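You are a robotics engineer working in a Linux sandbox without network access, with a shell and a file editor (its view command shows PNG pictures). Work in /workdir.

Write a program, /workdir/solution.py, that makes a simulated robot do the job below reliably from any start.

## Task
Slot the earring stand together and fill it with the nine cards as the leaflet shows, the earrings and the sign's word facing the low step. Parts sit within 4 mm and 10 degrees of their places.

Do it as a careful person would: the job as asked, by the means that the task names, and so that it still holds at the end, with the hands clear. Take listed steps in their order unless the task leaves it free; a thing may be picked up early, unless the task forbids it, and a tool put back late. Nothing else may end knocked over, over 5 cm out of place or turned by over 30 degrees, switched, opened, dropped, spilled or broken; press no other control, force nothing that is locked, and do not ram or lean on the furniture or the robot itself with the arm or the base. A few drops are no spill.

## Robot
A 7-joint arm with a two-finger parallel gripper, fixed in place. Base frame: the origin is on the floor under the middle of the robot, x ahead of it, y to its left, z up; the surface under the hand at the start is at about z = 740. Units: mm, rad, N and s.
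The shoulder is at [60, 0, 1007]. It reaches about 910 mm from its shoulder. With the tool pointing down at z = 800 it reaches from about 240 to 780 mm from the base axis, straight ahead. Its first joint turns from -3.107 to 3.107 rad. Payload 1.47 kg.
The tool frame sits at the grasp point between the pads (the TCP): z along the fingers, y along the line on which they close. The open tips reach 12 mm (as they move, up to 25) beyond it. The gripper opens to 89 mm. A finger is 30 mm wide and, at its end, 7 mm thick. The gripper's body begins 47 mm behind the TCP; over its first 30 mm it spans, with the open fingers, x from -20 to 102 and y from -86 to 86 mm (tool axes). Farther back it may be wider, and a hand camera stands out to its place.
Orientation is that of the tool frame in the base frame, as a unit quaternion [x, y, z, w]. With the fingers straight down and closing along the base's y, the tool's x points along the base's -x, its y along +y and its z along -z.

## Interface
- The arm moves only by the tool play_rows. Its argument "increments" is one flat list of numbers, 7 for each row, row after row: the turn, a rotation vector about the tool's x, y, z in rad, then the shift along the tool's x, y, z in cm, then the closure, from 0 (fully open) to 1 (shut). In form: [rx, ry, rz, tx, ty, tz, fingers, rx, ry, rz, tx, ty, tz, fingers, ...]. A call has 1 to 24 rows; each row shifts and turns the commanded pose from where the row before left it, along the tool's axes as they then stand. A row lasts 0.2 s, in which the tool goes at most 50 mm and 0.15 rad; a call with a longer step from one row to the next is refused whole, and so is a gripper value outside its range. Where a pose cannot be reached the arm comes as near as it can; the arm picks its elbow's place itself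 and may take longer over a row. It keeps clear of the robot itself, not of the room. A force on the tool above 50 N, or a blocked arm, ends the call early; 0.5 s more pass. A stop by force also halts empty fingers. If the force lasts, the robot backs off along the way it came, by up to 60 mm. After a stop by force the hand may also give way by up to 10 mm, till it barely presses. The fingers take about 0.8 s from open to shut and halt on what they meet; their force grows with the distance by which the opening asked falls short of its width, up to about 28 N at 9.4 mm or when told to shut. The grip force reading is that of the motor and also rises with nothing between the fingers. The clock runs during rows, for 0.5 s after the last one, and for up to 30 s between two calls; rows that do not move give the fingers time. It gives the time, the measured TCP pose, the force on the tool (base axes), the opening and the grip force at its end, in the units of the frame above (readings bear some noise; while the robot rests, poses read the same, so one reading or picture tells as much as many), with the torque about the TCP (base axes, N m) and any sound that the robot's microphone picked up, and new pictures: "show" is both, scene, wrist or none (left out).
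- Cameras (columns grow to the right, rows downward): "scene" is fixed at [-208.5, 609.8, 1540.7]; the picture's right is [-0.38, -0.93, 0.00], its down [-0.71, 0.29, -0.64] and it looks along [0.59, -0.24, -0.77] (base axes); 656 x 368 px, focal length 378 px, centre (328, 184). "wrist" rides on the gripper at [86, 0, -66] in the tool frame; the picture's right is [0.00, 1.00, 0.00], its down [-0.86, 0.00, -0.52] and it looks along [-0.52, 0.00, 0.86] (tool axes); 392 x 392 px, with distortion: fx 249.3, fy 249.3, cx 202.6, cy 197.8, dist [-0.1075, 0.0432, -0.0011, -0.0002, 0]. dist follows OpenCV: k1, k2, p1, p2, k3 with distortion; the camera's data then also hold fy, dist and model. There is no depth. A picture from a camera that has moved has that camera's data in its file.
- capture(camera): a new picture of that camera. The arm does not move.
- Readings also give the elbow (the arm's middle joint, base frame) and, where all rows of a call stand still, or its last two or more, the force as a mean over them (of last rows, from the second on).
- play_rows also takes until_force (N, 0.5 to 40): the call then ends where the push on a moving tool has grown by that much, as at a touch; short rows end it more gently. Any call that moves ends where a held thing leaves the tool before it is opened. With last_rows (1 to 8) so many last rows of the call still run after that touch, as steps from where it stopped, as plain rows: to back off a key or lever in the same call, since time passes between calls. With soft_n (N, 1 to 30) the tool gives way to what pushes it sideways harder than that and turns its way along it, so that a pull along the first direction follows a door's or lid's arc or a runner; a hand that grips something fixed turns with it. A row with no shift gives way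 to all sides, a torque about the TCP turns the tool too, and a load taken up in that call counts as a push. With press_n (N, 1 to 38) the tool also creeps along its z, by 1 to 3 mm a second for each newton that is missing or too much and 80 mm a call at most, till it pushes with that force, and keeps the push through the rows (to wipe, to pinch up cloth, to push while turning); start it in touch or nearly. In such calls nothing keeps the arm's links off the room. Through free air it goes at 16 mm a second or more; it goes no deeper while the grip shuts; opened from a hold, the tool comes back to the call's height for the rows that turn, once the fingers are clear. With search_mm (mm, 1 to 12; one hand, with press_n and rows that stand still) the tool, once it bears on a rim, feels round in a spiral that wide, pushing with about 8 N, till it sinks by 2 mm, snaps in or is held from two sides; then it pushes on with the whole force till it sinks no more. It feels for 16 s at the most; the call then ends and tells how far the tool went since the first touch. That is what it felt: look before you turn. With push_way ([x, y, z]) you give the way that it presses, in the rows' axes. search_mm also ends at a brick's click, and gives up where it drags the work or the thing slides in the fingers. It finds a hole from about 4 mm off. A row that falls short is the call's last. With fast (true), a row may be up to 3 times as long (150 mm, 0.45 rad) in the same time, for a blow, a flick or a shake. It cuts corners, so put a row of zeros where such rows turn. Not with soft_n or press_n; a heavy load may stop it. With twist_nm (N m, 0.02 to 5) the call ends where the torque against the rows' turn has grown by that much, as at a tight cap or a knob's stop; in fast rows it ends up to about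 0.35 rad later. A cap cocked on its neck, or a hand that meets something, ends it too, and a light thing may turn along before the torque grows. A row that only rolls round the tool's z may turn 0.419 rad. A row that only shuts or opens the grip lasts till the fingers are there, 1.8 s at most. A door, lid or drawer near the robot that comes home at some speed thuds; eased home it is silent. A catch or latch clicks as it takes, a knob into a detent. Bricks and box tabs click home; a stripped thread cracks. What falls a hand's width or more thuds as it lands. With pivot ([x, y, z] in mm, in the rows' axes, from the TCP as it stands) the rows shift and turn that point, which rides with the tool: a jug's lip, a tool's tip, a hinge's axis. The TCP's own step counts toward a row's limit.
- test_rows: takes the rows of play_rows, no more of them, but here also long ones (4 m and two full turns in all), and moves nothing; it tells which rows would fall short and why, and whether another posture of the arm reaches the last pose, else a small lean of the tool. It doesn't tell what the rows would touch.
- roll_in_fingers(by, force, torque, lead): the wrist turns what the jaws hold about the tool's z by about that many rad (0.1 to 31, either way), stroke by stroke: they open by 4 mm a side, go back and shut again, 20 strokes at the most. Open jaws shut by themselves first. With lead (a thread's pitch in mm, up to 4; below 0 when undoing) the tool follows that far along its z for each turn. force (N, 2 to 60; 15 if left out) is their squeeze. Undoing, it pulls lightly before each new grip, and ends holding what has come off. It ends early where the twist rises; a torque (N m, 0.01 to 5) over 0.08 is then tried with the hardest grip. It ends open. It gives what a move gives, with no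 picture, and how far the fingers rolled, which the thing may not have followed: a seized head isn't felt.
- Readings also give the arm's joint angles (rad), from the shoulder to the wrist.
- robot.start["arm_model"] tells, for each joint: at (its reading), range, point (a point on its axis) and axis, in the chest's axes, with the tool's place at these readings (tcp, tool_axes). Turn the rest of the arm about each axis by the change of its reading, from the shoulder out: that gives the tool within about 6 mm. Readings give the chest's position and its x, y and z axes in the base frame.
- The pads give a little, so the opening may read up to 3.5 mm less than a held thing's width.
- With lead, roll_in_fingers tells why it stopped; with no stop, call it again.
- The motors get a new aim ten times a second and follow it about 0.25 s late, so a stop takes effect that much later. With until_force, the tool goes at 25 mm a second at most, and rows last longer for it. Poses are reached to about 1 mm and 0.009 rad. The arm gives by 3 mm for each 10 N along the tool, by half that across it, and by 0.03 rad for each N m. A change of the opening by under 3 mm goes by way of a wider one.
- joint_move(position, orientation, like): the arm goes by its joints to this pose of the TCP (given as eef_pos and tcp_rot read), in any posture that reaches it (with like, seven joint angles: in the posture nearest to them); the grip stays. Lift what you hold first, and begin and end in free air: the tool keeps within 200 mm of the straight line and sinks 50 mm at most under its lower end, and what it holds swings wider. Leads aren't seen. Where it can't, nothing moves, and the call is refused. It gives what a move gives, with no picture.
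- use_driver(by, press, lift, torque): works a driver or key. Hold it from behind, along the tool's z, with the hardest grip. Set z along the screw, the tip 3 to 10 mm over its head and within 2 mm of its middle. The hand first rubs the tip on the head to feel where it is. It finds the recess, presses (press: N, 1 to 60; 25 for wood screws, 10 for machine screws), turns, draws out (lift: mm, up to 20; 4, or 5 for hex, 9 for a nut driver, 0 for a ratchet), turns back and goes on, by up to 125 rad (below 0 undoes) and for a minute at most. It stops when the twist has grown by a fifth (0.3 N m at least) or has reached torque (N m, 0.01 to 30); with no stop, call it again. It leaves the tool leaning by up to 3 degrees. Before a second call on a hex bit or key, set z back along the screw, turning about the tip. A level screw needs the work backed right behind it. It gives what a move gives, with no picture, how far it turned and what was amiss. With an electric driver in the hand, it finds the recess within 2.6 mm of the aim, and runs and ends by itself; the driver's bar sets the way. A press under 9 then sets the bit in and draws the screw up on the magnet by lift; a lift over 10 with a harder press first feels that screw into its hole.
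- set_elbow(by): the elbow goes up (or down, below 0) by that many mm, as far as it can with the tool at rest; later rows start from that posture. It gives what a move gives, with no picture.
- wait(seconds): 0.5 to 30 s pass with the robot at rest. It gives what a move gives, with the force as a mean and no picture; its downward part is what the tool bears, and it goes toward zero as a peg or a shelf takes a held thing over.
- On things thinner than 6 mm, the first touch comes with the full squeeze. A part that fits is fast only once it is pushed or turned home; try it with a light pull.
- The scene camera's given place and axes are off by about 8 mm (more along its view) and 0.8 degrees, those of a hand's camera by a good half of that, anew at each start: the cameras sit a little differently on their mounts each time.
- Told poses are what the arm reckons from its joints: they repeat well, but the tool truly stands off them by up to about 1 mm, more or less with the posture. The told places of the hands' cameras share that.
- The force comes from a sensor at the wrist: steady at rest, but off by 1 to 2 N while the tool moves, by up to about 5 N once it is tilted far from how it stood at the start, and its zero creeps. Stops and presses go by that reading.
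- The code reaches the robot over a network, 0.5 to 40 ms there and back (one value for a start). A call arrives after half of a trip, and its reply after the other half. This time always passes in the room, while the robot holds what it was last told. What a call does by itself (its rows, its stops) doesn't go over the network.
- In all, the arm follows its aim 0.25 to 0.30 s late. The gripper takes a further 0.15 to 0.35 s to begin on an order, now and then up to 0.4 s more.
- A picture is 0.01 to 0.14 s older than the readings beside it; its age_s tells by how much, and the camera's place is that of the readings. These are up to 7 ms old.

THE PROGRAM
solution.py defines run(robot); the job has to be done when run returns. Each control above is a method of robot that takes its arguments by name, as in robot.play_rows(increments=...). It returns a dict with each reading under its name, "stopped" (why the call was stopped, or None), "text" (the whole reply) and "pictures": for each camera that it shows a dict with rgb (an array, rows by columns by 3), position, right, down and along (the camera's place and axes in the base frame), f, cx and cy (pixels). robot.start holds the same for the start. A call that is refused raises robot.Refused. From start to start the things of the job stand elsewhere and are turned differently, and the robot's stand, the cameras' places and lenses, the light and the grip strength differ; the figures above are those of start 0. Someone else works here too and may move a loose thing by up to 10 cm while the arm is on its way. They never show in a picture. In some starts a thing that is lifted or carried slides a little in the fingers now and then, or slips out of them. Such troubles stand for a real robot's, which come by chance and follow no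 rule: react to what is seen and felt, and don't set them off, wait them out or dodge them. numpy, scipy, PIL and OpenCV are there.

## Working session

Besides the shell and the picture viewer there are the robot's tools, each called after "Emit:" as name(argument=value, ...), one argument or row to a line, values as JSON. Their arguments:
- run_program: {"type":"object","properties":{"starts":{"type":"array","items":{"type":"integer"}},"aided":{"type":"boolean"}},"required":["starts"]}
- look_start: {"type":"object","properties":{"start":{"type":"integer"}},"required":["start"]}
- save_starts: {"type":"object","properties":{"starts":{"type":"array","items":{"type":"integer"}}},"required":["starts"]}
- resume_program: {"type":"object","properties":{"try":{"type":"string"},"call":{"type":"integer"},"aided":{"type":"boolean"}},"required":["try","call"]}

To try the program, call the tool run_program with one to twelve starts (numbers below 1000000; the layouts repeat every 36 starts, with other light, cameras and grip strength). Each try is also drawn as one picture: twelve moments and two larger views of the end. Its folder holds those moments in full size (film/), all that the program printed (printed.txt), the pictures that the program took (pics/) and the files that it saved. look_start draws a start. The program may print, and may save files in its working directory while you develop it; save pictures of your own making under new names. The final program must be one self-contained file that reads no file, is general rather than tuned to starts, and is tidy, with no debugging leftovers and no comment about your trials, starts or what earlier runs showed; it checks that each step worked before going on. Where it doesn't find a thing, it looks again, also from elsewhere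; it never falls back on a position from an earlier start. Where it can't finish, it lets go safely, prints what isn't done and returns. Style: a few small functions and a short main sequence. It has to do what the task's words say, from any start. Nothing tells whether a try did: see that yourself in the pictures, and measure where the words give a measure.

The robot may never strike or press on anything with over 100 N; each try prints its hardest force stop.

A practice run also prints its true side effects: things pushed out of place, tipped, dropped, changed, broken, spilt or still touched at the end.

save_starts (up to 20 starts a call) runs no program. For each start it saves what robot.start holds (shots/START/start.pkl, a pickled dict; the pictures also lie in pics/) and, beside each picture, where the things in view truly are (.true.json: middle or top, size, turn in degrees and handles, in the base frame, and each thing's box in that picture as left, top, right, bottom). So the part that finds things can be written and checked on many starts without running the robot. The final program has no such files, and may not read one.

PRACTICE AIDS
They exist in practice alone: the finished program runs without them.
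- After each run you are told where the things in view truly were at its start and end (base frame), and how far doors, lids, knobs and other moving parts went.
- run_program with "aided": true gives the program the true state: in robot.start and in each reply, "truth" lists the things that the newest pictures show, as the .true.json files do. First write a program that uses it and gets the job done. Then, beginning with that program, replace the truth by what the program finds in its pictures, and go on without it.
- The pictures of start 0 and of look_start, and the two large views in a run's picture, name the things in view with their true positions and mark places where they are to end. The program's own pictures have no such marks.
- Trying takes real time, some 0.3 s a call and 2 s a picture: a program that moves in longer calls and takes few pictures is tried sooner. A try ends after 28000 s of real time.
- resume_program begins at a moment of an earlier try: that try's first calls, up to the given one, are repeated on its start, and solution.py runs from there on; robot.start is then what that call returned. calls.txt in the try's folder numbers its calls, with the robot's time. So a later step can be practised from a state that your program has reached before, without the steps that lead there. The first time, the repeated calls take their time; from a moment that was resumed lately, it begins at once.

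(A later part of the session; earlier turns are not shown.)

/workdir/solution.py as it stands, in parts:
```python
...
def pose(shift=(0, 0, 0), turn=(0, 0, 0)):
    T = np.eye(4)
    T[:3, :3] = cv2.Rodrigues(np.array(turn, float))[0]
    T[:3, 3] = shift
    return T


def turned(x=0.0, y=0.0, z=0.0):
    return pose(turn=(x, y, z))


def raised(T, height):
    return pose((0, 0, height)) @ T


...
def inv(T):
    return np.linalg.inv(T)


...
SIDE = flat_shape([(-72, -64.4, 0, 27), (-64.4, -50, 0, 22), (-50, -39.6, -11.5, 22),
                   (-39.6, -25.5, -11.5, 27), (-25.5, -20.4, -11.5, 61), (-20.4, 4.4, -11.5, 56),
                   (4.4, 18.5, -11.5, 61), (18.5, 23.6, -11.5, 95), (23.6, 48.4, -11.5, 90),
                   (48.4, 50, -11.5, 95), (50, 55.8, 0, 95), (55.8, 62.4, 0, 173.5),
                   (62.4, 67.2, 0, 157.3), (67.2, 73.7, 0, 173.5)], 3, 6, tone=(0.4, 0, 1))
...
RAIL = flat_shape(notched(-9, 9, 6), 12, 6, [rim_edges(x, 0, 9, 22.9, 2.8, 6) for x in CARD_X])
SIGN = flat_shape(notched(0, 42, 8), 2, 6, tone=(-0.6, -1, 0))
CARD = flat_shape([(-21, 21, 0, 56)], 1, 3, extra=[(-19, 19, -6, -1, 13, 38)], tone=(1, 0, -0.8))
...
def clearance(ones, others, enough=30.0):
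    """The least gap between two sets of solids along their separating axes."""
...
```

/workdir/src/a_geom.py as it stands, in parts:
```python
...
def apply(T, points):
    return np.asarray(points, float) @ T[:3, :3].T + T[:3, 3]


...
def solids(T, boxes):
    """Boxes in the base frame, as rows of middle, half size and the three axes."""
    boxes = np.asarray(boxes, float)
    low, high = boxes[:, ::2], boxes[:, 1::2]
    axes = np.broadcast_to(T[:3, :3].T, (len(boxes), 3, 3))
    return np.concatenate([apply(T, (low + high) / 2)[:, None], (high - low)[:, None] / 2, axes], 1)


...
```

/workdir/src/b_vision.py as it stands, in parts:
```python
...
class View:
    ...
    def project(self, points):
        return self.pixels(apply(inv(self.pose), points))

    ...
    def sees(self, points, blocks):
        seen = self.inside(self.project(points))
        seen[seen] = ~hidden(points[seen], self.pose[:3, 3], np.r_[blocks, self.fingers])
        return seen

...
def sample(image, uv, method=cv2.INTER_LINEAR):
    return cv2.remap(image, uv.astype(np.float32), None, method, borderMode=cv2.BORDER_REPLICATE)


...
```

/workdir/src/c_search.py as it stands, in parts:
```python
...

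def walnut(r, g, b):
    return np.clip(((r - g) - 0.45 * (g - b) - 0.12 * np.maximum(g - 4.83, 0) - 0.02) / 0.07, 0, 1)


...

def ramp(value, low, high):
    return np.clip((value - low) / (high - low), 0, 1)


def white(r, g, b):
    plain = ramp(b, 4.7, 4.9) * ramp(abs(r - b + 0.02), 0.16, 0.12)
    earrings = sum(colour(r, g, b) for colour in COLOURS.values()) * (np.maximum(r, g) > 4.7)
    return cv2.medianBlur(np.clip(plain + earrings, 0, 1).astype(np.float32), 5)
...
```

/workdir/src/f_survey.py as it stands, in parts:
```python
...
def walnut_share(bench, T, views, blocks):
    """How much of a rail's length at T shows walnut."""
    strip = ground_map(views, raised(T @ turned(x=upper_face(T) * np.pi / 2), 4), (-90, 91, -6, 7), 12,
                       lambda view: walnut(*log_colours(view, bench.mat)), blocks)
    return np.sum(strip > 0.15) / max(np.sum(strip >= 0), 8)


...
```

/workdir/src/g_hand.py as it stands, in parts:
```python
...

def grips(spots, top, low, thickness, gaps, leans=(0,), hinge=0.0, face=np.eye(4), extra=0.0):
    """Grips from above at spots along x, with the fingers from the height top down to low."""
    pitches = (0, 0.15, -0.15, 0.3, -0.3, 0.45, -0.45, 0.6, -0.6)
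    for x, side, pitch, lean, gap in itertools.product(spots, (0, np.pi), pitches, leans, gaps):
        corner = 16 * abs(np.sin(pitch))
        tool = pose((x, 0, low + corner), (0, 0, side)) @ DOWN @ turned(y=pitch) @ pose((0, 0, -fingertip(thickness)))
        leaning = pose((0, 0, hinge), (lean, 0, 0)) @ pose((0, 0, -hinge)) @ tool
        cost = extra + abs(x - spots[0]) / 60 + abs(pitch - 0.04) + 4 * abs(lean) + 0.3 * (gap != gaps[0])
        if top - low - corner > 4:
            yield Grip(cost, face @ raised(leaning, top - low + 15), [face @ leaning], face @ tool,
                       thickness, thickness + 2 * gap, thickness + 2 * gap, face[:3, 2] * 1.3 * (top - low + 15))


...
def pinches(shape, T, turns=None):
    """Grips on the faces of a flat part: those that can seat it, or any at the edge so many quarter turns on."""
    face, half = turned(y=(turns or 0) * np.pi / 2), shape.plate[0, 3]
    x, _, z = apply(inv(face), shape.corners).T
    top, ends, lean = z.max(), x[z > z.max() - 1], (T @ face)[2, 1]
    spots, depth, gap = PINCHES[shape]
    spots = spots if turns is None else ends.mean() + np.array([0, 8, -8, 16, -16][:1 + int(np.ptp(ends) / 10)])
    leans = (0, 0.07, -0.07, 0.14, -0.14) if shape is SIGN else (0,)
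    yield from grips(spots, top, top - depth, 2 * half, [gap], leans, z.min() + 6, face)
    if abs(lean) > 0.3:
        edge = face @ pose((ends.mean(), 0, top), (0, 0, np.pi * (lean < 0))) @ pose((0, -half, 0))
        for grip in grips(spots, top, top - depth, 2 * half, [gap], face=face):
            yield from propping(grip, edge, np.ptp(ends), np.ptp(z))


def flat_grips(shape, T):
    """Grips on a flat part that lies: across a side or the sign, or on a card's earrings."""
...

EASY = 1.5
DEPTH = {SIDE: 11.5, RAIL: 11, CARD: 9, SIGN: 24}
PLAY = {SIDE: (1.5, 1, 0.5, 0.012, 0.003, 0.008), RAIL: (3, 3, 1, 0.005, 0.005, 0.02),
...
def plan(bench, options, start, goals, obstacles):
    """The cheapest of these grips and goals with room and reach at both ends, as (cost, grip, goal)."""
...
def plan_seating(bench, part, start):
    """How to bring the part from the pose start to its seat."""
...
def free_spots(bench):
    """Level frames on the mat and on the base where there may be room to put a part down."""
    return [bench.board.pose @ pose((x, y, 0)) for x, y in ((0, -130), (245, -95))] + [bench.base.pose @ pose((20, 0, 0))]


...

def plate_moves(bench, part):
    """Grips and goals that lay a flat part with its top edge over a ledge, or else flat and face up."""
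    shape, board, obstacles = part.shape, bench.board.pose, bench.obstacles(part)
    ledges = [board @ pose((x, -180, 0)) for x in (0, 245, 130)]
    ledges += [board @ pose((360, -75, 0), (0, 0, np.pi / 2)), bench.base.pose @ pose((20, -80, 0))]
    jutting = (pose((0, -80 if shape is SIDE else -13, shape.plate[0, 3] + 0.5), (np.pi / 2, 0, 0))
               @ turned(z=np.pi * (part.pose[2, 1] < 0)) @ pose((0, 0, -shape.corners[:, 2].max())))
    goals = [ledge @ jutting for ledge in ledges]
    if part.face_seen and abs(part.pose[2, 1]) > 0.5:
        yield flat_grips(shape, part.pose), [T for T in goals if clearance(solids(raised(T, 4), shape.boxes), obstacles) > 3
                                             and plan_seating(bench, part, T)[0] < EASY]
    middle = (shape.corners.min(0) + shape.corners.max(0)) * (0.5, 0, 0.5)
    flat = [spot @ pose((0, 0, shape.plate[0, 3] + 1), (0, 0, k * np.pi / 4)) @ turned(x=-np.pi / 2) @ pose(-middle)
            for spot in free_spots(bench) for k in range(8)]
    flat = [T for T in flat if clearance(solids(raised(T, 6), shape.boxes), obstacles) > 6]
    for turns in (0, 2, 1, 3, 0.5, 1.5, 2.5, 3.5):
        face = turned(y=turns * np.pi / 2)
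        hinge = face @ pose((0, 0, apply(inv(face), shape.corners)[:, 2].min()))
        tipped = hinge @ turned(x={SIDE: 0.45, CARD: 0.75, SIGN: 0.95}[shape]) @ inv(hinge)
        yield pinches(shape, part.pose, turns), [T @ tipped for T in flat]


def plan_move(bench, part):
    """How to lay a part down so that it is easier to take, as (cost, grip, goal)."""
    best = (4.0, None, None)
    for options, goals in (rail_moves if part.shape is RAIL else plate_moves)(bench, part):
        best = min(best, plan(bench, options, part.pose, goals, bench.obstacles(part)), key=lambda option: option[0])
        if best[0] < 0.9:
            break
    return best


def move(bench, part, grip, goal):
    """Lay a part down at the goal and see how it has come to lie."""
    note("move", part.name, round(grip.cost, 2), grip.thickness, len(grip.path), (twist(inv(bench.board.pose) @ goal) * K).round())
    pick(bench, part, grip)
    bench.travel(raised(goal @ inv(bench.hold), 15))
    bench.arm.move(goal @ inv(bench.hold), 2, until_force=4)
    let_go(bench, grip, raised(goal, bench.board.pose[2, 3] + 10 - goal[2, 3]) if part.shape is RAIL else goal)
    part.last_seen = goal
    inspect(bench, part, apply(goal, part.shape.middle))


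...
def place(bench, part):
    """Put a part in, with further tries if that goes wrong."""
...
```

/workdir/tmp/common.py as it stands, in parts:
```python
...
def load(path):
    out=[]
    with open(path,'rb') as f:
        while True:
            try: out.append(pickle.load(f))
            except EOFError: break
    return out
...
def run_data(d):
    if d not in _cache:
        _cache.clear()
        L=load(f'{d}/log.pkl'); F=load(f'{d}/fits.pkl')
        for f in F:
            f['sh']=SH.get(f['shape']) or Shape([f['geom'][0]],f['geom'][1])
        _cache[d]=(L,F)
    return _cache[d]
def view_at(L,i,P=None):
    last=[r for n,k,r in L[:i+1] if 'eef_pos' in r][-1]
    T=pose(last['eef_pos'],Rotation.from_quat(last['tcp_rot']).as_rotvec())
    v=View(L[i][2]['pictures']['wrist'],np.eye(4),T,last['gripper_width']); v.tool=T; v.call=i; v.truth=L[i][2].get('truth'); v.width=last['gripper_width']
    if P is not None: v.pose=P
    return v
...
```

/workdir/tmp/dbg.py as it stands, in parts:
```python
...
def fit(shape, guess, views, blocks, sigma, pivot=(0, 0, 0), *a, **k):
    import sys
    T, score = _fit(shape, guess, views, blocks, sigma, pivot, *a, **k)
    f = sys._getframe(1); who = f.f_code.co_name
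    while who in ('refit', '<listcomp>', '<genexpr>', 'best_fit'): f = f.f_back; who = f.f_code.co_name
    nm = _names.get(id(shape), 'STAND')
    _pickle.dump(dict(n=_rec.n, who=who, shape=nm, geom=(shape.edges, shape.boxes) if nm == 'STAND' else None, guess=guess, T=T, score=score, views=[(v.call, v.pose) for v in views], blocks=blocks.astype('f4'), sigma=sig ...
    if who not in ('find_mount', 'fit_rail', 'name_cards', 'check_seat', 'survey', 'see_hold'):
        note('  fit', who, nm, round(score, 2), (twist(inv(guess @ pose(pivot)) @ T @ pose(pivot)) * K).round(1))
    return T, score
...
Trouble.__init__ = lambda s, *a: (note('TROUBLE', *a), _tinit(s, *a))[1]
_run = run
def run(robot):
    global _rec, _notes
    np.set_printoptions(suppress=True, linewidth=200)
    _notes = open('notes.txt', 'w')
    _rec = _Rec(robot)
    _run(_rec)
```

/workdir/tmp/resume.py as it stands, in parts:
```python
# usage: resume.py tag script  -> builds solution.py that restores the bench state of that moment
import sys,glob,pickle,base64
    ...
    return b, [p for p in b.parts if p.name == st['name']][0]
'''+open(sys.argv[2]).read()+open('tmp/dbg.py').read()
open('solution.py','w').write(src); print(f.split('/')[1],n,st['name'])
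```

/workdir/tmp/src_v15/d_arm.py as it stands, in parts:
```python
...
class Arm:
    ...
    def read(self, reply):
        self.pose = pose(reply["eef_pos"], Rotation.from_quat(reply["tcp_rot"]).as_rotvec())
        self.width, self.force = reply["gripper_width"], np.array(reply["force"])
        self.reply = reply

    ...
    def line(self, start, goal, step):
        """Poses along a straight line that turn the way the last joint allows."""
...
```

View /workdir/tmp/v.png

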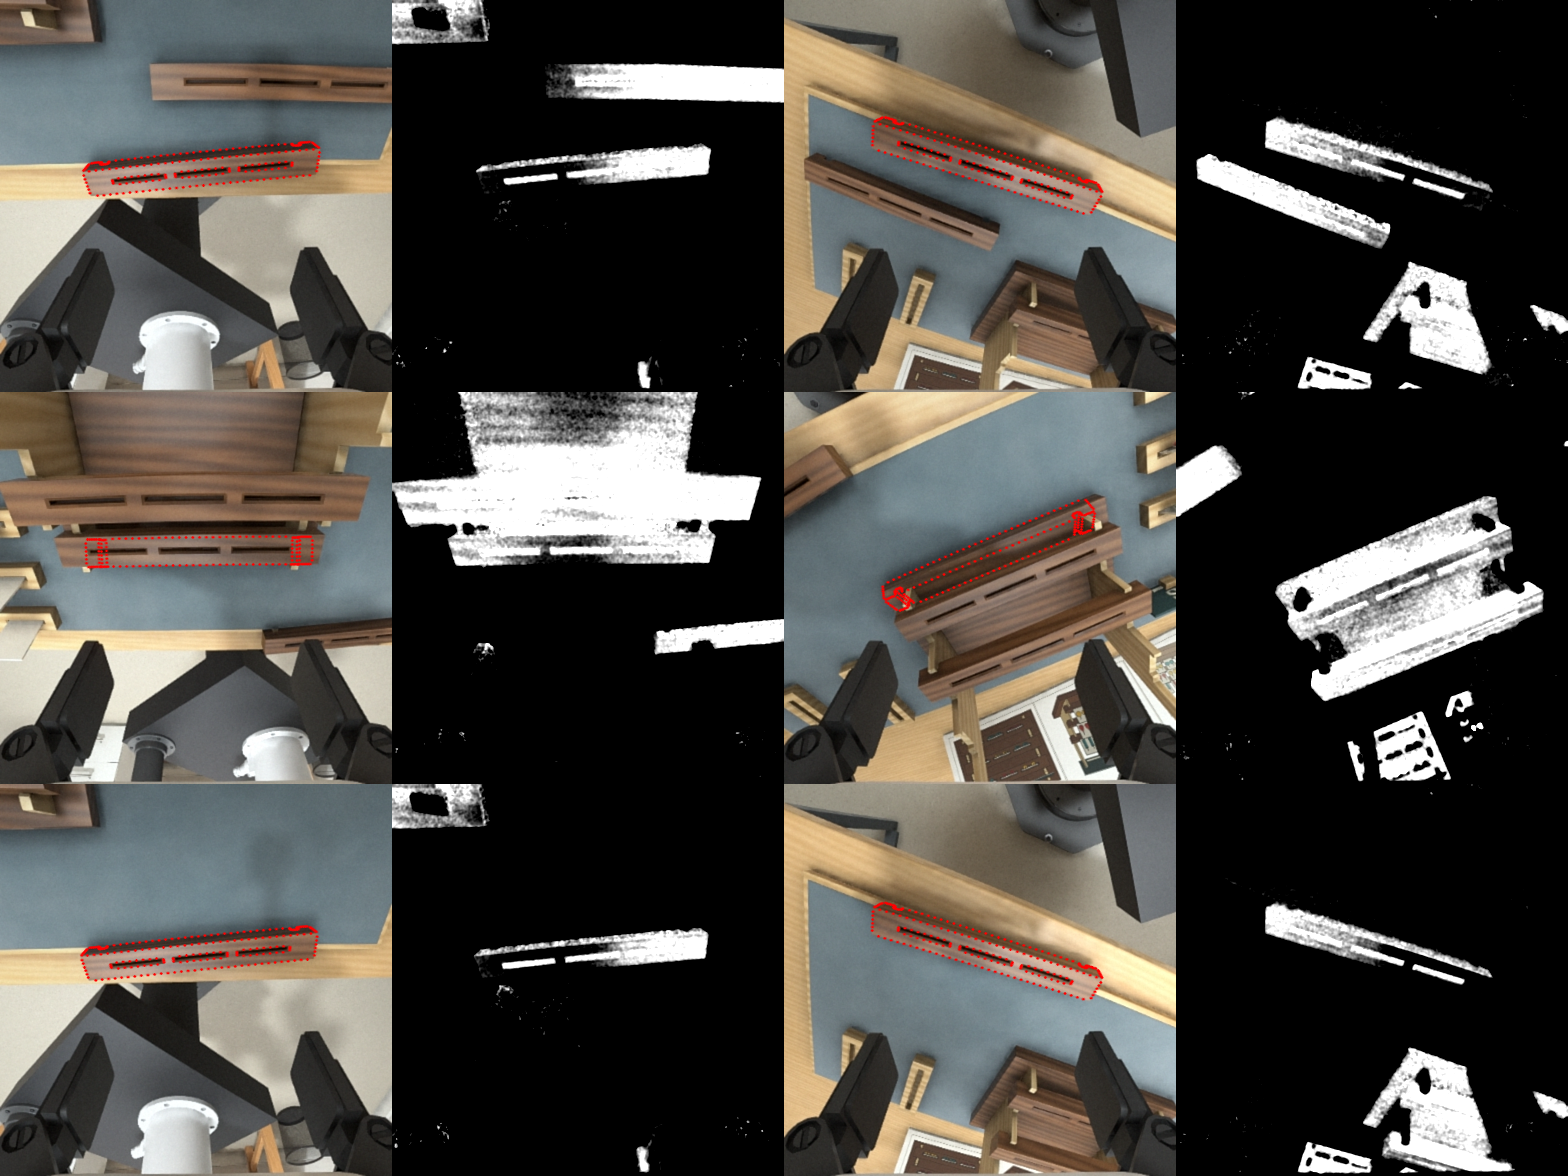

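```bash
cd /workdir && cat > tmp/t25.py <<'E'
exec(open('/workdir/tmp/common.py').read())
out={}
for d in sorted(glob.glob('/workdir/runs/01[2456]_*')+glob.glob('/workdir/runs/020_*')):
    L,F=run_data(d)
    if 'board' not in F[-1]: continue
    board=F[-1]['board']; S=dict(walnut=[],table=[],birch=[],mat=[],white=[]); done=set()
    def add(k,v,pts,blocks):
        pts=pts[v.sees(pts,blocks)]
        if len(pts): S[k].append(np.c_[sample(cv2.GaussianBlur(v.rgb,(0,0),.8),v.project(pts)[None])[0],np.full(len(pts),v.call)])
    for f in F:
        if f['score']<0.62 or f['who']=='find_mount' or f['who']=='find_board': continue
        for c,P in f['views']:
            key=(c,f['shape'],tuple((f['T'][:3,3]/20).round()))
            if key in done: continue
            done.add(key); v=view_at(L,c,P); bl=np.r_[f['blocks'],solids(f['T'],f['sh'].boxes)]
            if f['shape']=='RAIL' and f['T'][2,2]>.99: add('walnut',v,apply(f['T'],[(x,y,9.3) for x in range(-90,91,15) for y in (-7.5,7.5)]),bl)
            if f['shape']=='CARD' and f['who']=='name_cards': add('white',v,apply(f['T'],[(x,-1.3,z) for x in (-17,0,17) for z in (42,44)]),bl)
            if c not in done:
                done.add(c)
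                add('table',v,apply(board,[(x,y,-11.7) for x in range(-380,420,40) for y in (-200,150)]),bl)
                add('birch',v,apply(board,[(x+s,52+y,14.3) for x in (200,290) for s in (-8,8) for y in range(-50,51,20)]),bl)
                add('mat',v,apply(board,[(x,y,.3) for x in range(-130,131,20) for y in (-160,-130,110)]),bl)
    out[d]={k:np.concatenate(v) for k,v in S.items()}; out[d]['m']=F[-1]['mat']
    ch=lambda c:np.round([np.log(c[0]/c[1]),np.log(c[1]/c[2]),np.log(c[1])],2)
    print(d[-11:],ch(F[-1]['mat']),*[f"{k} {ch(np.median(out[d][k],0))}" for k in S])
pickle.dump(out,open('tmp/colours.pkl','wb'))
E
OMP_NUM_THREADS=1 python tmp/t25.py
```

```text
/012_start1 [-0.14 -0.04  4.69] walnut [0.28 0.25 4.4 ] table [0.19 0.32 5.11] birch [0.16 0.31 5.02] mat [-0.13 -0.04  4.75] white [0.05 0.14 4.86]
012_start14 [-0.14 -0.02  4.55] walnut [0.28 0.27 4.37] table [0.18 0.36 4.97] birch [0.17 0.33 4.84] mat [-0.13 -0.02  4.58] white [0.04 0.15 4.88]
012_start17 [-0.17 -0.06  4.6 ] walnut [0.23 0.22 4.4 ] table [0.15 0.31 5.09] birch [0.12 0.28 5.05] mat [-0.17 -0.07  4.74] white [0.01 0.09 4.88]
012_start20 [-0.14 -0.02  4.61] walnut [0.25 0.22 4.46] table [0.18 0.35 5.04] birch [0.15 0.34 4.9 ] mat [-0.14 -0.01  4.78] white [0.05 0.18 4.96]
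012_start24 [-0.19 -0.1   4.53] walnut [0.19 0.18 4.46] table [0.12 0.27 5.05] birch [0.11 0.28 4.93] mat [-0.18 -0.08  4.72] white [0.01 0.08 4.79]
012_start31 [-0.21 -0.08  4.61] walnut [0.2  0.2  4.41] table [0.13 0.3  5.01] birch [0.1  0.28 4.94] mat [-0.2  -0.08  4.64] white [-0.02  0.08  4.87]
/012_start6 [-0.12 -0.01  4.75] walnut [0.24 0.22 4.63] table [0.19 0.35 5.21] birch [0.17 0.34 5.16] mat [-0.12 -0.01  4.8 ] white [0.07 0.15 4.95]
/012_start9 [-0.16 -0.05  4.71] walnut [0.24 0.23 4.5 ] table [0.15 0.31 5.17] birch [0.12 0.29 5.06] mat [-0.16 -0.05  4.77] white [0.02 0.11 4.83]
014_start16 [-0.14 -0.01  4.62] walnut [0.26 0.25 4.52] table [0.19 0.34 5.13] birch [0.16 0.32 5.07] mat [-0.13 -0.02  4.76] white [0.04 0.13 5.03]
014_start18 [-0.13 -0.06  4.48] walnut [0.28 0.21 4.35] table [0.21 0.31 5.06] birch [0.17 0.28 5.04] mat [-0.11 -0.06  4.69] white [0.07 0.11 4.92]
/014_start2 [-0.14 -0.06  4.66] walnut [0.25 0.19 4.57] table [0.17 0.31 5.08] birch [0.14 0.28 4.99] mat [-0.15 -0.07  4.77] white [0.03 0.09 4.91]
014_start23 [-0.12 -0.02  4.61] walnut [0.29 0.29 4.39] table [0.2  0.36 5.04] birch [0.16 0.34 4.96] mat [-0.12 -0.02  4.67] white [0.06 0.14 4.88]
014_start24 [-0.19 -0.1   4.53] walnut [0.19 0.19 4.43] table [0.13 0.28 5.05] birch [0.11 0.28 4.92] mat [-0.19 -0.09  4.67] white [0.01 0.09 4.8 ]
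014_start27 [-0.08  0.    4.65] walnut [0.31 0.27 4.53] table [0.23 0.35 5.11] birch [0.2  0.33 5.15] mat [-0.07  0.01  4.78] white [0.1  0.16 4.95]
/014_start3 [-0.15 -0.01  4.52] walnut [0.26 0.27 4.5 ] table [0.17 0.36 5.12] birch [0.14 0.33 5.03] mat [-0.14 -0.    4.75] white [0.02 0.11 4.91]
/014_start4 [-0.15 -0.03  4.64] walnut [0.24 0.23 4.57] table [0.17 0.33 5.17] birch [0.13 0.31 5.06] mat [-0.15 -0.03  4.76] white [0.03 0.14 4.93]
/014_start5 [-0.11 -0.01  4.7 ] walnut [0.3  0.28 4.58] table [0.21 0.34 5.24] birch [0.17 0.32 5.17] mat [-0.11 -0.02  4.9 ] white [0.05 0.12 5.08]
/014_start7 [-0.14 -0.03  4.74] walnut [0.27 0.3  4.58] table [0.16 0.33 5.23] birch [0.14 0.31 5.16] mat [-0.14 -0.02  4.86] white [0.02 0.13 4.99]
015_start44 [-0.17 -0.08  4.45] walnut [0.23 0.22 4.42] table [0.15 0.28 5.02] birch [0.12 0.29 4.97] mat [-0.17 -0.08  4.69] white [0.01 0.08 4.9 ]
015_start46 [-0.13 -0.    4.67] walnut [0.24 0.2  4.63] table [0.19 0.36 5.11] birch [0.17 0.35 4.95] mat [-0.12 -0.02  4.73] white [0.06 0.13 4.94]
015_start48 [-0.2  -0.09  4.51] walnut [0.19 0.18 4.45] table [0.11 0.25 5.13] birch [0.09 0.27 4.99] mat [-0.21 -0.09  4.79] white [-0.02  0.08  4.96]
015_start57 [-0.14 -0.08  4.48] walnut [0.28 0.24 4.43] table [0.18 0.29 5.11] birch [0.16 0.28 4.95] mat [-0.14 -0.08  4.71] white [0.04 0.08 4.97]
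016_start58 [-0.11 -0.02  4.48] walnut [0.25 0.18 4.49] table [0.22 0.34 4.96] birch [0.19 0.34 4.64] mat [-0.09 -0.03  4.66] white [0.08 0.12 4.96]
016_start59 [-0.11  0.01  4.68] walnut [0.23 0.22 4.79] table [0.17 0.33 5.23] birch [0.16 0.35 4.87] mat [-0.1   0.    4.91] white [0.06 0.13 5.13]
016_start60 [-0.09 -0.05  4.53] walnut [0.27 0.17 4.56] table [0.21 0.31 5.1 ] birch [0.19 0.3  4.56] mat [-0.09 -0.04  4.74] white [0.08 0.12 4.86]
016_start61 [-0.21 -0.1   4.51] walnut [0.13 0.12 4.55] table [0.12 0.24 5.11] birch [0.08 0.22 4.75] mat [-0.2  -0.11  4.75] white [-0.01  0.06  4.79]Traceback (most recent call last):
  File "/workdir/tmp/t25.py", line 23, in <module>
    out[d]={k:np.concatenate(v) for k,v in S.items()}; out[d]['m']=F[-1]['mat']
              ~~~~~~~~~~~~~~^^^
ValueError: need at least one array to concatenate
```

```bash
cd /workdir && sed -i "s/    out\[d\]={k:np.conc/    if not all(S.values()): continue\n    out[d]={k:np.conc/" tmp/t25.py && OMP_NUM_THREADS=1 python tmp/t25.py | tail -6 && cat > tmp/t26.py <<'E'
import pickle,numpy as np,cv2
O=pickle.load(open('tmp/colours.pkl','rb')); ims=[np.full((600,700,3),255,'u1') for _ in range(2)]
for k,col in (('mat',(255,0,0)),('table',(0,190,255)),('birch',(0,170,0)),('walnut',(0,0,160))):
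    c=np.concatenate([np.log(o[k][:,:3]*(85,104,114)/o['m']+12) for o in O.values()]); c=c[np.random.permutation(len(c))[:14000]]
    for r,g,b in c:
        cv2.circle(ims[0],(int(200+(g-b)*900),int(400-(r-g)*900)),0,col); cv2.circle(ims[1],(int((g-3)*270),int(400-(r-g-.45*(g-b))*1400)),0,col)
for t in np.arange(-.2,.5,.1):
    cv2.line(ims[0],(int(200+t*900),0),(int(200+t*900),600),(0,0,0) if abs(t)<.01 else (200,200,200)); cv2.line(ims[0],(0,int(400-t*900)),(700,int(400-t*900)),(0,0,0) if abs(t)<.01 else (200,200,200))
    cv2.line(ims[1],(0,int(400-t*1400)),(700,int(400-t*1400)),(0,0,0) if abs(t)<.01 else (200,200,200))
for t in (3.5,4,4.5,5,5.5): cv2.line(ims[1],(int((t-3)*270),0),(int((t-3)*270),600),(200,200,200))
cv2.imwrite('tmp/v.png',np.hstack(ims))
E
python tmp/t26.py
```

```text
016_start63 [-0.15 -0.04  4.51] walnut [0.17 0.14 4.61] table [0.17 0.31 5.05] birch [0.13 0.28 4.7 ] mat [-0.15 -0.06  4.7 ] white [0.05 0.09 4.75]
020_start10 [-0.18 -0.12  4.59] walnut [0.19 0.12 4.61] table [0.14 0.23 5.17] birch [0.12 0.24 5.02] mat [-0.17 -0.11  4.79] white [0.01 0.04 5.01]
020_start11 [-0.19 -0.09  4.42] walnut [0.24 0.22 4.31] table [0.14 0.29 5.04] birch [0.11 0.28 4.97] mat [-0.18 -0.09  4.6 ] white [0.01 0.07 4.73]
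020_start19 [-0.15 -0.05  4.62] walnut [0.22 0.18 4.58] table [0.16 0.3  5.12] birch [0.14 0.33 5.06] mat [-0.15 -0.05  4.73] white [0.05 0.13 4.84]
020_start25 [-0.17 -0.07  4.35] walnut [0.18 0.13 4.38] table [0.15 0.31 4.92] birch [0.13 0.3  4.88] mat [-0.18 -0.08  4.55] white [-0.    0.08  4.86]
020_start26 [-0.13 -0.05  4.62] walnut [0.22 0.17 4.73] table [0.17 0.31 5.16] birch [0.14 0.29 5.1 ] mat [-0.14 -0.04  4.88] white [0.03 0.09 5.1 ]
```

View /workdir/tmp/v.png

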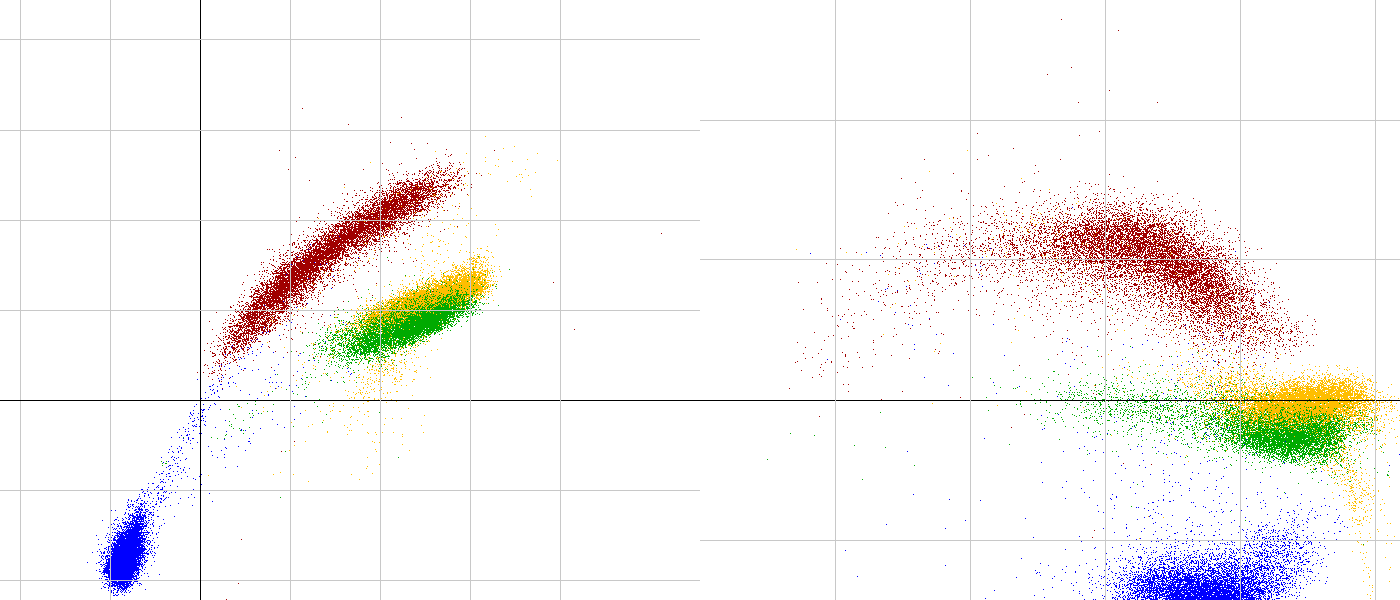

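```bash
cd /workdir && python - <<'E'
import re
p='src/c_search.py'; s=open(p).read()
s=s.replace('''def ramp(value, low, high):
    return np.clip((value - low) / (high - low), 0, 1)


''','')
s=s.replace('''def walnut(r, g, b):
    return np.clip(((r - g) - 0.45 * (g - b) - 0.12 * np.maximum(g - 4.83, 0) - 0.02) / 0.07, 0, 1)
''','''def ramp(value, low, high):
    return np.clip((value - low) / (high - low), 0, 1)


def walnut(r, g, b):
    return ramp(r - g - 0.6 * (g - b), 0.005, 0.04) * ramp(r - b, 0.03, 0.08)
''')
open(p,'w').write(s)
E
cat > tmp/replay.py <<'E'
# usage: replay.py dir a b -> solution that repeats calls a+1..b with pictures
import sys,pickle
exec(open('/workdir/tmp/common.py').read())
L=load(f'runs/{sys.argv[1]}/log.pkl'); a,b=int(sys.argv[2]),int(sys.argv[3])
calls=[(i,n,k) for i,(n,k,r) in enumerate(L) if a<i<=b and n!='capture']
open('solution.py','w').write(f'''import numpy as np, cv2
def run(robot):
    ims=[]
    for i,n,k in {calls!r}:
        r=getattr(robot,n)(**k)
        w=robot.capture(camera="wrist")["pictures"]["wrist"]["rgb"]; s=robot.capture(camera="scene")["pictures"]["scene"]
        d=np.array(r["eef_pos"])-s["position"]; u=int(s["cx"]+s["f"]*(d@s["right"])/(d@s["along"])); v=int(s["cy"]+s["f"]*(d@s["down"])/(d@s["along"]))
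        c=cv2.resize(cv2.getRectSubPix(s["rgb"],(140,140),(u,v)),(280,280),interpolation=cv2.INTER_CUBIC)
        im=np.ascontiguousarray(np.vstack([cv2.resize(w,(280,280)),c])[...,::-1]); cv2.putText(im,f"{{i}} {{r['force']}}",(3,18),0,.55,(0,0,255),2); ims.append(im)
    while len(ims)%6: ims.append(ims[0]*0)
    cv2.imwrite("sheet.png",np.vstack([np.hstack(ims[i:i+6]) for i in range(0,len(ims),6)]))
''')
E
python tmp/replay.py 020_start25 74 86
```

```text
(no output)
```

Emit:
resume_program(
  try="020_start25",
  call=74,
)

```text
start 25: the program ran to its end; ended at 226 s after 36 calls; force stops 0; side effects: none; picture: runs/021_start25/film.png
truly, at the start (base frame, mm): stepped side middle [575.0, 299.0, 847.0], turned -45.0 degrees; stepped side middle [639.0, 235.0, 847.0], turned -45.0 degrees; slotted rail middle [456.0, 117.0, 761.0], turned -45.0 degrees; red disc earring card middle [148.0, 509.0, 786.0], turned -45.0 degrees; teal disc earring card middle [231.0, 504.0, 786.0], turned -45.0 degrees; yellow disc earring card middle [65.0, 514.0, 786.0], turned -45.0 degrees; slotted rail middle [494.0, 155.0, 761.0], turned -45.0 degrees; teal drop earring card middle [143.0, 591.0, 786.0], turned -45.0 degrees; yellow drop earring card middle [153.0, 426.0, 786.0], turned -45.0 degrees; red drop earring card middle [192.0, 465.0, 786.0], turned -45.0 degrees; slotted rail middle [682.0, 196.0, 761.0], turned 51.0 degrees; yellow bar earring card middle [109.0, 470.0, 786.0], turned -45.0 degrees; red bar earring card middle [104.0, 552.0, 786.0], turned -45.0 degrees; teal bar earring card middle [187.0, 547.0, 786.0], turned -45.0 degrees; earrings sign middle [272.0, 619.0, 773.0], turned -45.0 degrees; earring stand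 board middle [378.0, 385.0, 753.0], turned -45.0 degrees
truly, at the end (base frame, mm): stepped side middle [364.0, 346.0, 773.0], turned -132.0 degrees; stepped side middle [639.0, 235.0, 847.0], turned -45.0 degrees; slotted rail middle [456.0, 117.0, 761.0], turned -45.0 degrees; teal disc earring card middle [230.0, 503.0, 785.0], turned -45.0 degrees; yellow disc earring card middle [64.0, 513.0, 785.0], turned -45.0 degrees; slotted rail middle [494.0, 155.0, 761.0], turned -45.0 degrees; yellow drop earring card middle [152.0, 425.0, 785.0], turned -45.0 degrees; red drop earring card middle [191.0, 464.0, 785.0], turned -45.0 degrees; slotted rail middle [682.0, 196.0, 761.0], turned 51.0 degrees; yellow bar earring card middle [108.0, 469.0, 785.0], turned -45.0 degrees; teal bar earring card middle [186.0, 546.0, 785.0], turned -45.0 degrees; earrings sign middle [272.0, 619.0, 773.0], turned -45.0 degrees; earring stand base middle [396.0, 403.0, 761.0], turned -45.0 degrees; earring stand board middle [378.0, 385.0, 753.0], turned -45.0 degrees; earring stand leaflet middle [633.0, 573.0, 873.0], turned -36.0 degrees
```

View /workdir/runs/021_start25/sheet.png

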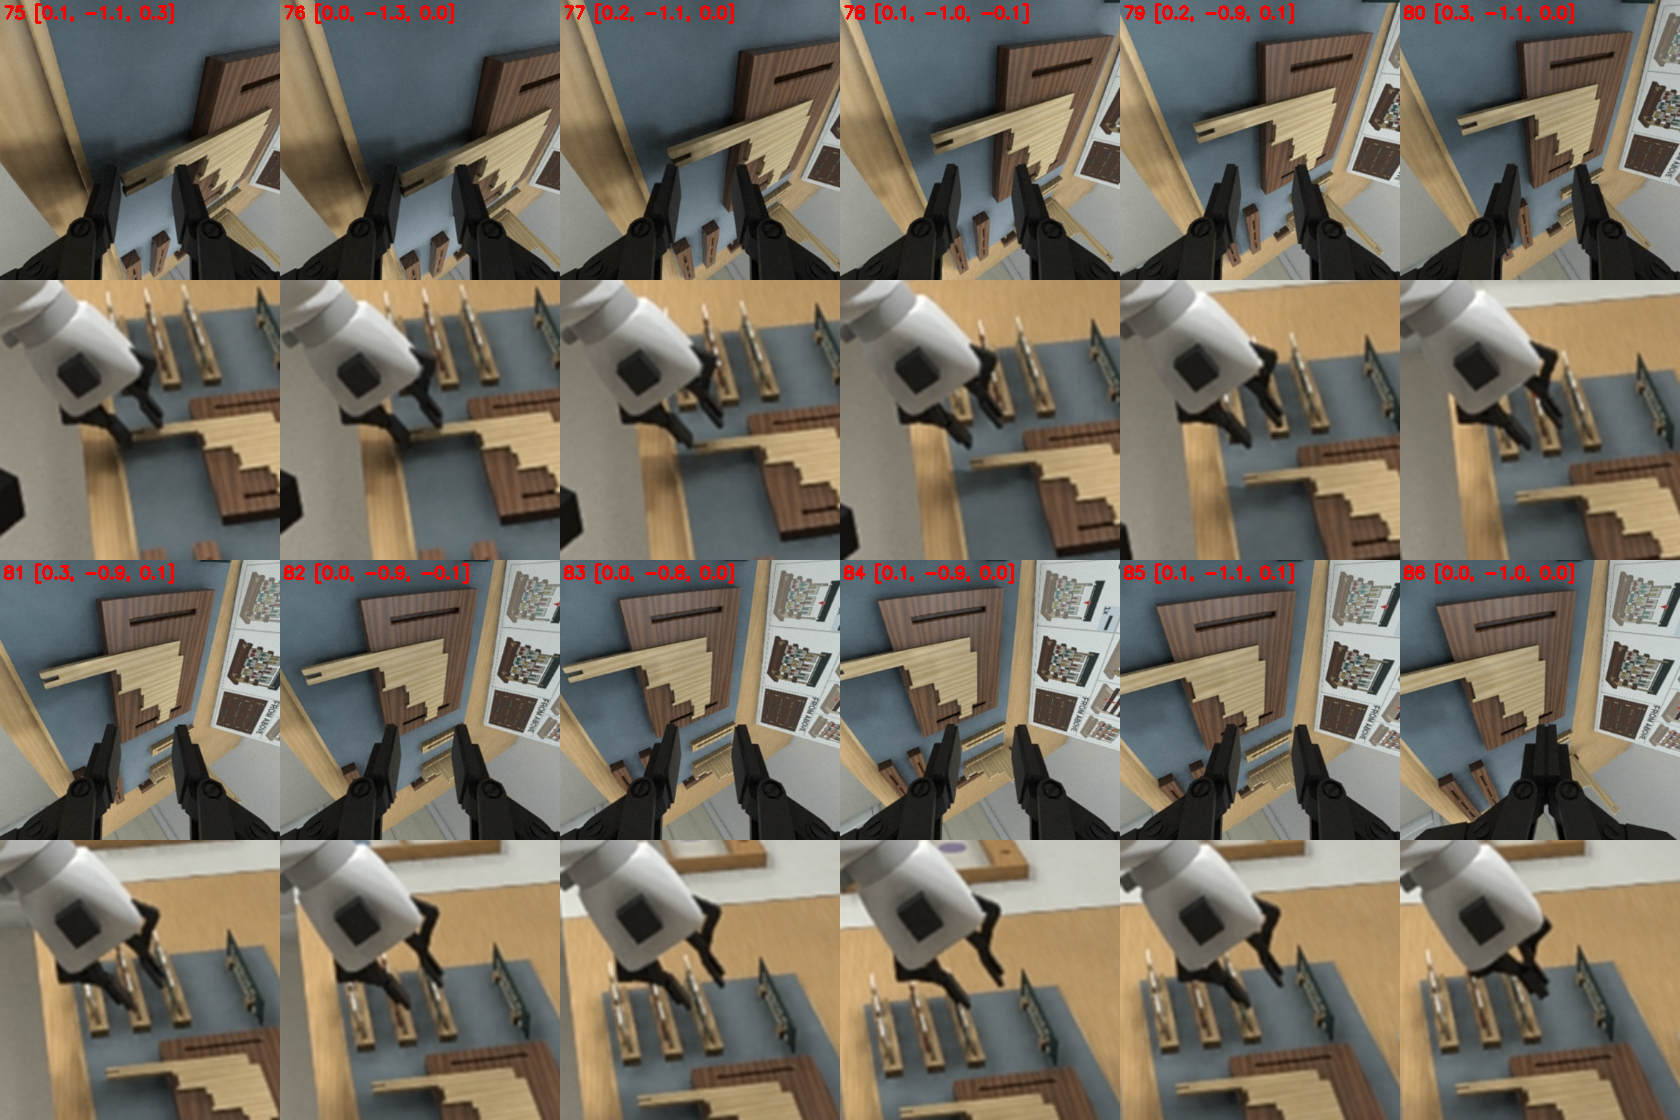

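```bash
cd /workdir && grep -v "see_stand\|line_up\|fit spot" runs/020_start10/notes.txt | sed -n '/gripped yellow bar/,/gripped sign/p' | cut -c1-150 | head -30; python - <<'E'
p='src/g_hand.py'; s=open(p).read()
s=s.replace('''def grips(spots, top, low, thickness, gaps, leans=(0,), hinge=0.0, face=np.eye(4), extra=0.0):
    """Grips from above at spots along x, with the fingers from the height top down to low."""
    pitches = (0, 0.15, -0.15, 0.3, -0.3, 0.45, -0.45, 0.6, -0.6)
''','''def grips(spots, top, low, thickness, gaps, leans=(0,), hinge=0.0, face=np.eye(4), extra=0.0,
          pitches=np.arange(-4, 5) * 0.15):
    """Grips from above at spots along x, with the fingers from the height top down to low."""
''')
s=s.replace("    if abs(lean) > 0.3:\n","    if abs(lean) > 0.3 and shape is not SIDE:\n")
s=s.replace('''EASY = 1.5
''','''def post_grips(T):
    """Slanting grips across the post of a side that lies, with which it can be stood up."""
    face = pose((64.7, 0, 125), (0, 0, -np.sign(T[2, 1]) * np.pi / 2)) @ turned(y=-np.pi / 2)
    return [grip for low in (-15, -11, -7) for grip in
            grips((0, 12, -8), 6, low, 18, [8], face=face, extra=low / 15, pitches=(-0.6, -0.75, -0.9, -1.05))]


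EASY = 1.5
''')
old=s[s.index('def plate_moves('):s.index('def plan_move(')]
new='''def vacant(poses, shape, obstacles, gap):
    return [T for T in poses if clearance(solids(raised(T, gap), shape.boxes), obstacles) > gap - 1]


def round_spots(bench, part, attitude, gap):
    """Poses of the part in that attitude on the free spots, at all headings."""
    corners = apply(attitude, part.shape.corners)
    foot = np.r_[(corners.min(0) + corners.max(0))[:2] / 2, corners[:, 2].min()]
    poses = [spot @ turned(z=k * np.pi / 4) @ pose(-foot) @ attitude for spot in free_spots(bench) for k in range(8)]
    return vacant(poses, part.shape, bench.obstacles(part), gap)


def on_ledges(bench, part):
    """Poses at which a flat part lies with its top edge out over a ledge."""
    shape, board = part.shape, bench.board.pose
    ledges = [board @ pose((x, -180, 0)) for x in (0, 245, 130)]
    ledges += [board @ pose((360, -75, 0), (0, 0, np.pi / 2)), bench.base.pose @ pose((20, -80, 0))]
    jutting = (pose((0, -80 if shape is SIDE else -13, shape.plate[0, 3]), (np.pi / 2, 0, 0))
               @ turned(z=np.pi * (part.pose[2, 1] < 0)) @ pose((0, 0, -shape.corners[:, 2].max())))
    return vacant([ledge @ jutting for ledge in ledges], shape, bench.obstacles(part), 4)


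def plate_moves(bench, part):
    """Grips and goals for a fallen flat part: stand a side up, lay it over a ledge, or else flat and face up."""
    shape, obstacles = part.shape, bench.obstacles(part)
    ledges = on_ledges(bench, part) if part.face_seen and abs(part.pose[2, 1]) > 0.5 else []
    if shape is SIDE:
        stands = [T for T in round_spots(bench, part, np.eye(4), 6) if plan_seating(bench, part, T)[0] < EASY]
        yield post_grips(part.pose), stands
        ledges = [T for T in ledges if plan(bench, post_grips(T), T, stands, obstacles)[0] < 0.6]
    else:
        ledges = [T for T in ledges if plan_seating(bench, part, T)[0] < EASY]
    yield flat_grips(shape, part.pose), ledges
    flat = round_spots(bench, part, turned(x=-np.pi / 2), 6)
    for turns in (0, 2, 1, 3, 0.5, 1.5, 2.5, 3.5):
        face = turned(y=turns * np.pi / 2)
        hinge = face @ pose((0, 0, apply(inv(face), shape.corners)[:, 2].min()))
        tipped = hinge @ turned(x={SIDE: 0.45, CARD: 0.75, SIGN: 0.95}[shape]) @ inv(hinge)
        yield pinches(shape, part.pose, turns), [T @ tipped for T in flat]


'''
s=s.replace(old,new)
s=s.replace('''    bench.arm.move(goal @ inv(bench.hold), 2, until_force=4)
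''','''    bench.arm.move(raised(goal @ inv(bench.hold), -1.5), 2, until_force=2.5)
''')
open(p,'w').write(s)

p='src/f_survey.py'; s=open(p).read()
s=s.replace('''    """How much of a rail's length at T shows walnut."""
''','''    """How much of a rail's length at T shows walnut; nothing if other things fill that place."""
    if clearance(solids(T, RAIL.boxes), blocks) < -5:
        return 0.0
''')
open(p,'w').write(s)

p='tmp/dbg.py'; s=open(p).read()
s=s.replace('''_run = run
''','''def _saving(fn):
    def wrapped(bench, part, *a):
        b = bench
        if not b.held: _pickle.dump(dict(n=_rec.n, name=part.name, at=fn.__name__, mount=b.arm.mount, scene=getattr(b, 'scene_mount', None), mat=b.mat, closure=b.arm.closure, parts=[(p.pose, p.seated, p.last_seen, p.face_seen) for p in b.parts]), _states); _states.flush()
        return fn(bench, part, *a)
    return wrapped
put_in, pick = _saving(put_in), _saving(pick)
_run = run
''').replace('''    global _rec, _notes
''','''    global _rec, _notes, _states
    _states = open('states.pkl', 'wb')
''').replace("'survey', 'see_hold')","'survey', 'see_hold', 'spot')")
open(p,'w').write(s)
E
cat > tmp/x4.py <<'E'
_see_hold0 = see_hold
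def see_hold(bench, view):
    bench.arm.robot.capture(camera='scene'); _see_hold0(bench, view)
E
cat src/*.py tmp/x4.py tmp/dbg.py > solution.py; cat > tmp/t27.py <<'E'
exec(open('/workdir/tmp/common.py').read())
T=turned(x=np.pi/2)
for T in (turned(x=np.pi/2),turned(x=-np.pi/2)):
    for g in post_grips(T)[:5]: print(round(g.cost,2),g.held[:3,3].round(1),g.held[:3,2].round(2),g.held[:3,1].round(2),(T@g.held)[:3,2].round(2),g.retreat.round())
E
python tmp/t27.py
```

```text
261 gripped yellow bar 2.0 [-1.1  0.3 -0.4] 24.5 0.04 1
263    # play_rows 508.6 ['heard: thud', 'stopped in row 13: the held thing left the tool; the commanded pose is now the measured one']
263 TROUBLE the arm was stopped on its way
273 votes 2.93 [-228. -103.   38.]
280 spot yellow bar 0.85 [-231.  -84.   28.  119.    0.   -0.]
280 matches [0.   0.36 0.51 0.  ] [ 0.   -0.05  0.21  0.  ]
286   fit pick CARD 0.69 [-0.1  0.2 -0.2  0.3 -0.  -0.2]
299 gripped yellow bar 2.0 [ 0.1  0.7 -0.3] 23.9 0.64 11
302 squared [-0.2 -0.5 -3.3]
308   held truth yellow bar [-0.1 -0.5 -1.3] 0 0.0
311 inserted yellow bar (0, 0) 1.1 [-1.2 -0.7  4. ]
314 check yellow bar 0.77 [0.3 0.7 1.  8.9 0.1 0.1]
317   fit pick SIGN 0.51 [ 4.1  1.2 -0.   1.9 -0.  -0.1]
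320 gripped sign 4.0 [-1.7 -1.9  0.8] 25.7 0.69 1
-0.36 [ 64.7  14.3 138.8] [-0.   -0.83 -0.56] [-1.  0.  0.] [-0.    0.56 -0.83] [-0. 47.  0.]
-0.21 [ 64.7  13.8 141.7] [-0.   -0.73 -0.68] [-1.  0.  0.] [-0.    0.68 -0.73] [-0. 47.  0.]
-0.06 [ 64.7  12.8 144.2] [-0.   -0.62 -0.78] [-1.  0.  0.] [-0.    0.78 -0.62] [-0. 47.  0.]
0.09 [ 64.7  11.1 146.3] [-0.   -0.5  -0.87] [-1.  0.  0.] [-0.    0.87 -0.5 ] [-0. 47.  0.]
-0.36 [ 64.7  14.3 111.2] [ 0.   -0.83  0.56] [1. 0. 0.] [ 0.   -0.56 -0.83] [-0. 47.  0.]
-0.36 [ 64.7 -14.3 138.8] [ 0.    0.83 -0.56] [ 1. -0.  0.] [ 0.   -0.56 -0.83] [ -0. -47.   0.]
-0.21 [ 64.7 -13.8 141.7] [ 0.    0.73 -0.68] [ 1. -0.  0.] [ 0.   -0.68 -0.73] [ -0. -47.   0.]
-0.06 [ 64.7 -12.8 144.2] [ 0.    0.62 -0.78] [ 1. -0.  0.] [ 0.   -0.78 -0.62] [ -0. -47.   0.]
0.09 [ 64.7 -11.1 146.3] [ 0.    0.5  -0.87] [ 1. -0.  0.] [ 0.   -0.87 -0.5 ] [ -0. -47.   0.]
-0.36 [ 64.7 -14.3 111.2] [0.   0.83 0.56] [-1. -0.  0.] [ 0.    0.56 -0.83] [ -0. -47.   0.]
```

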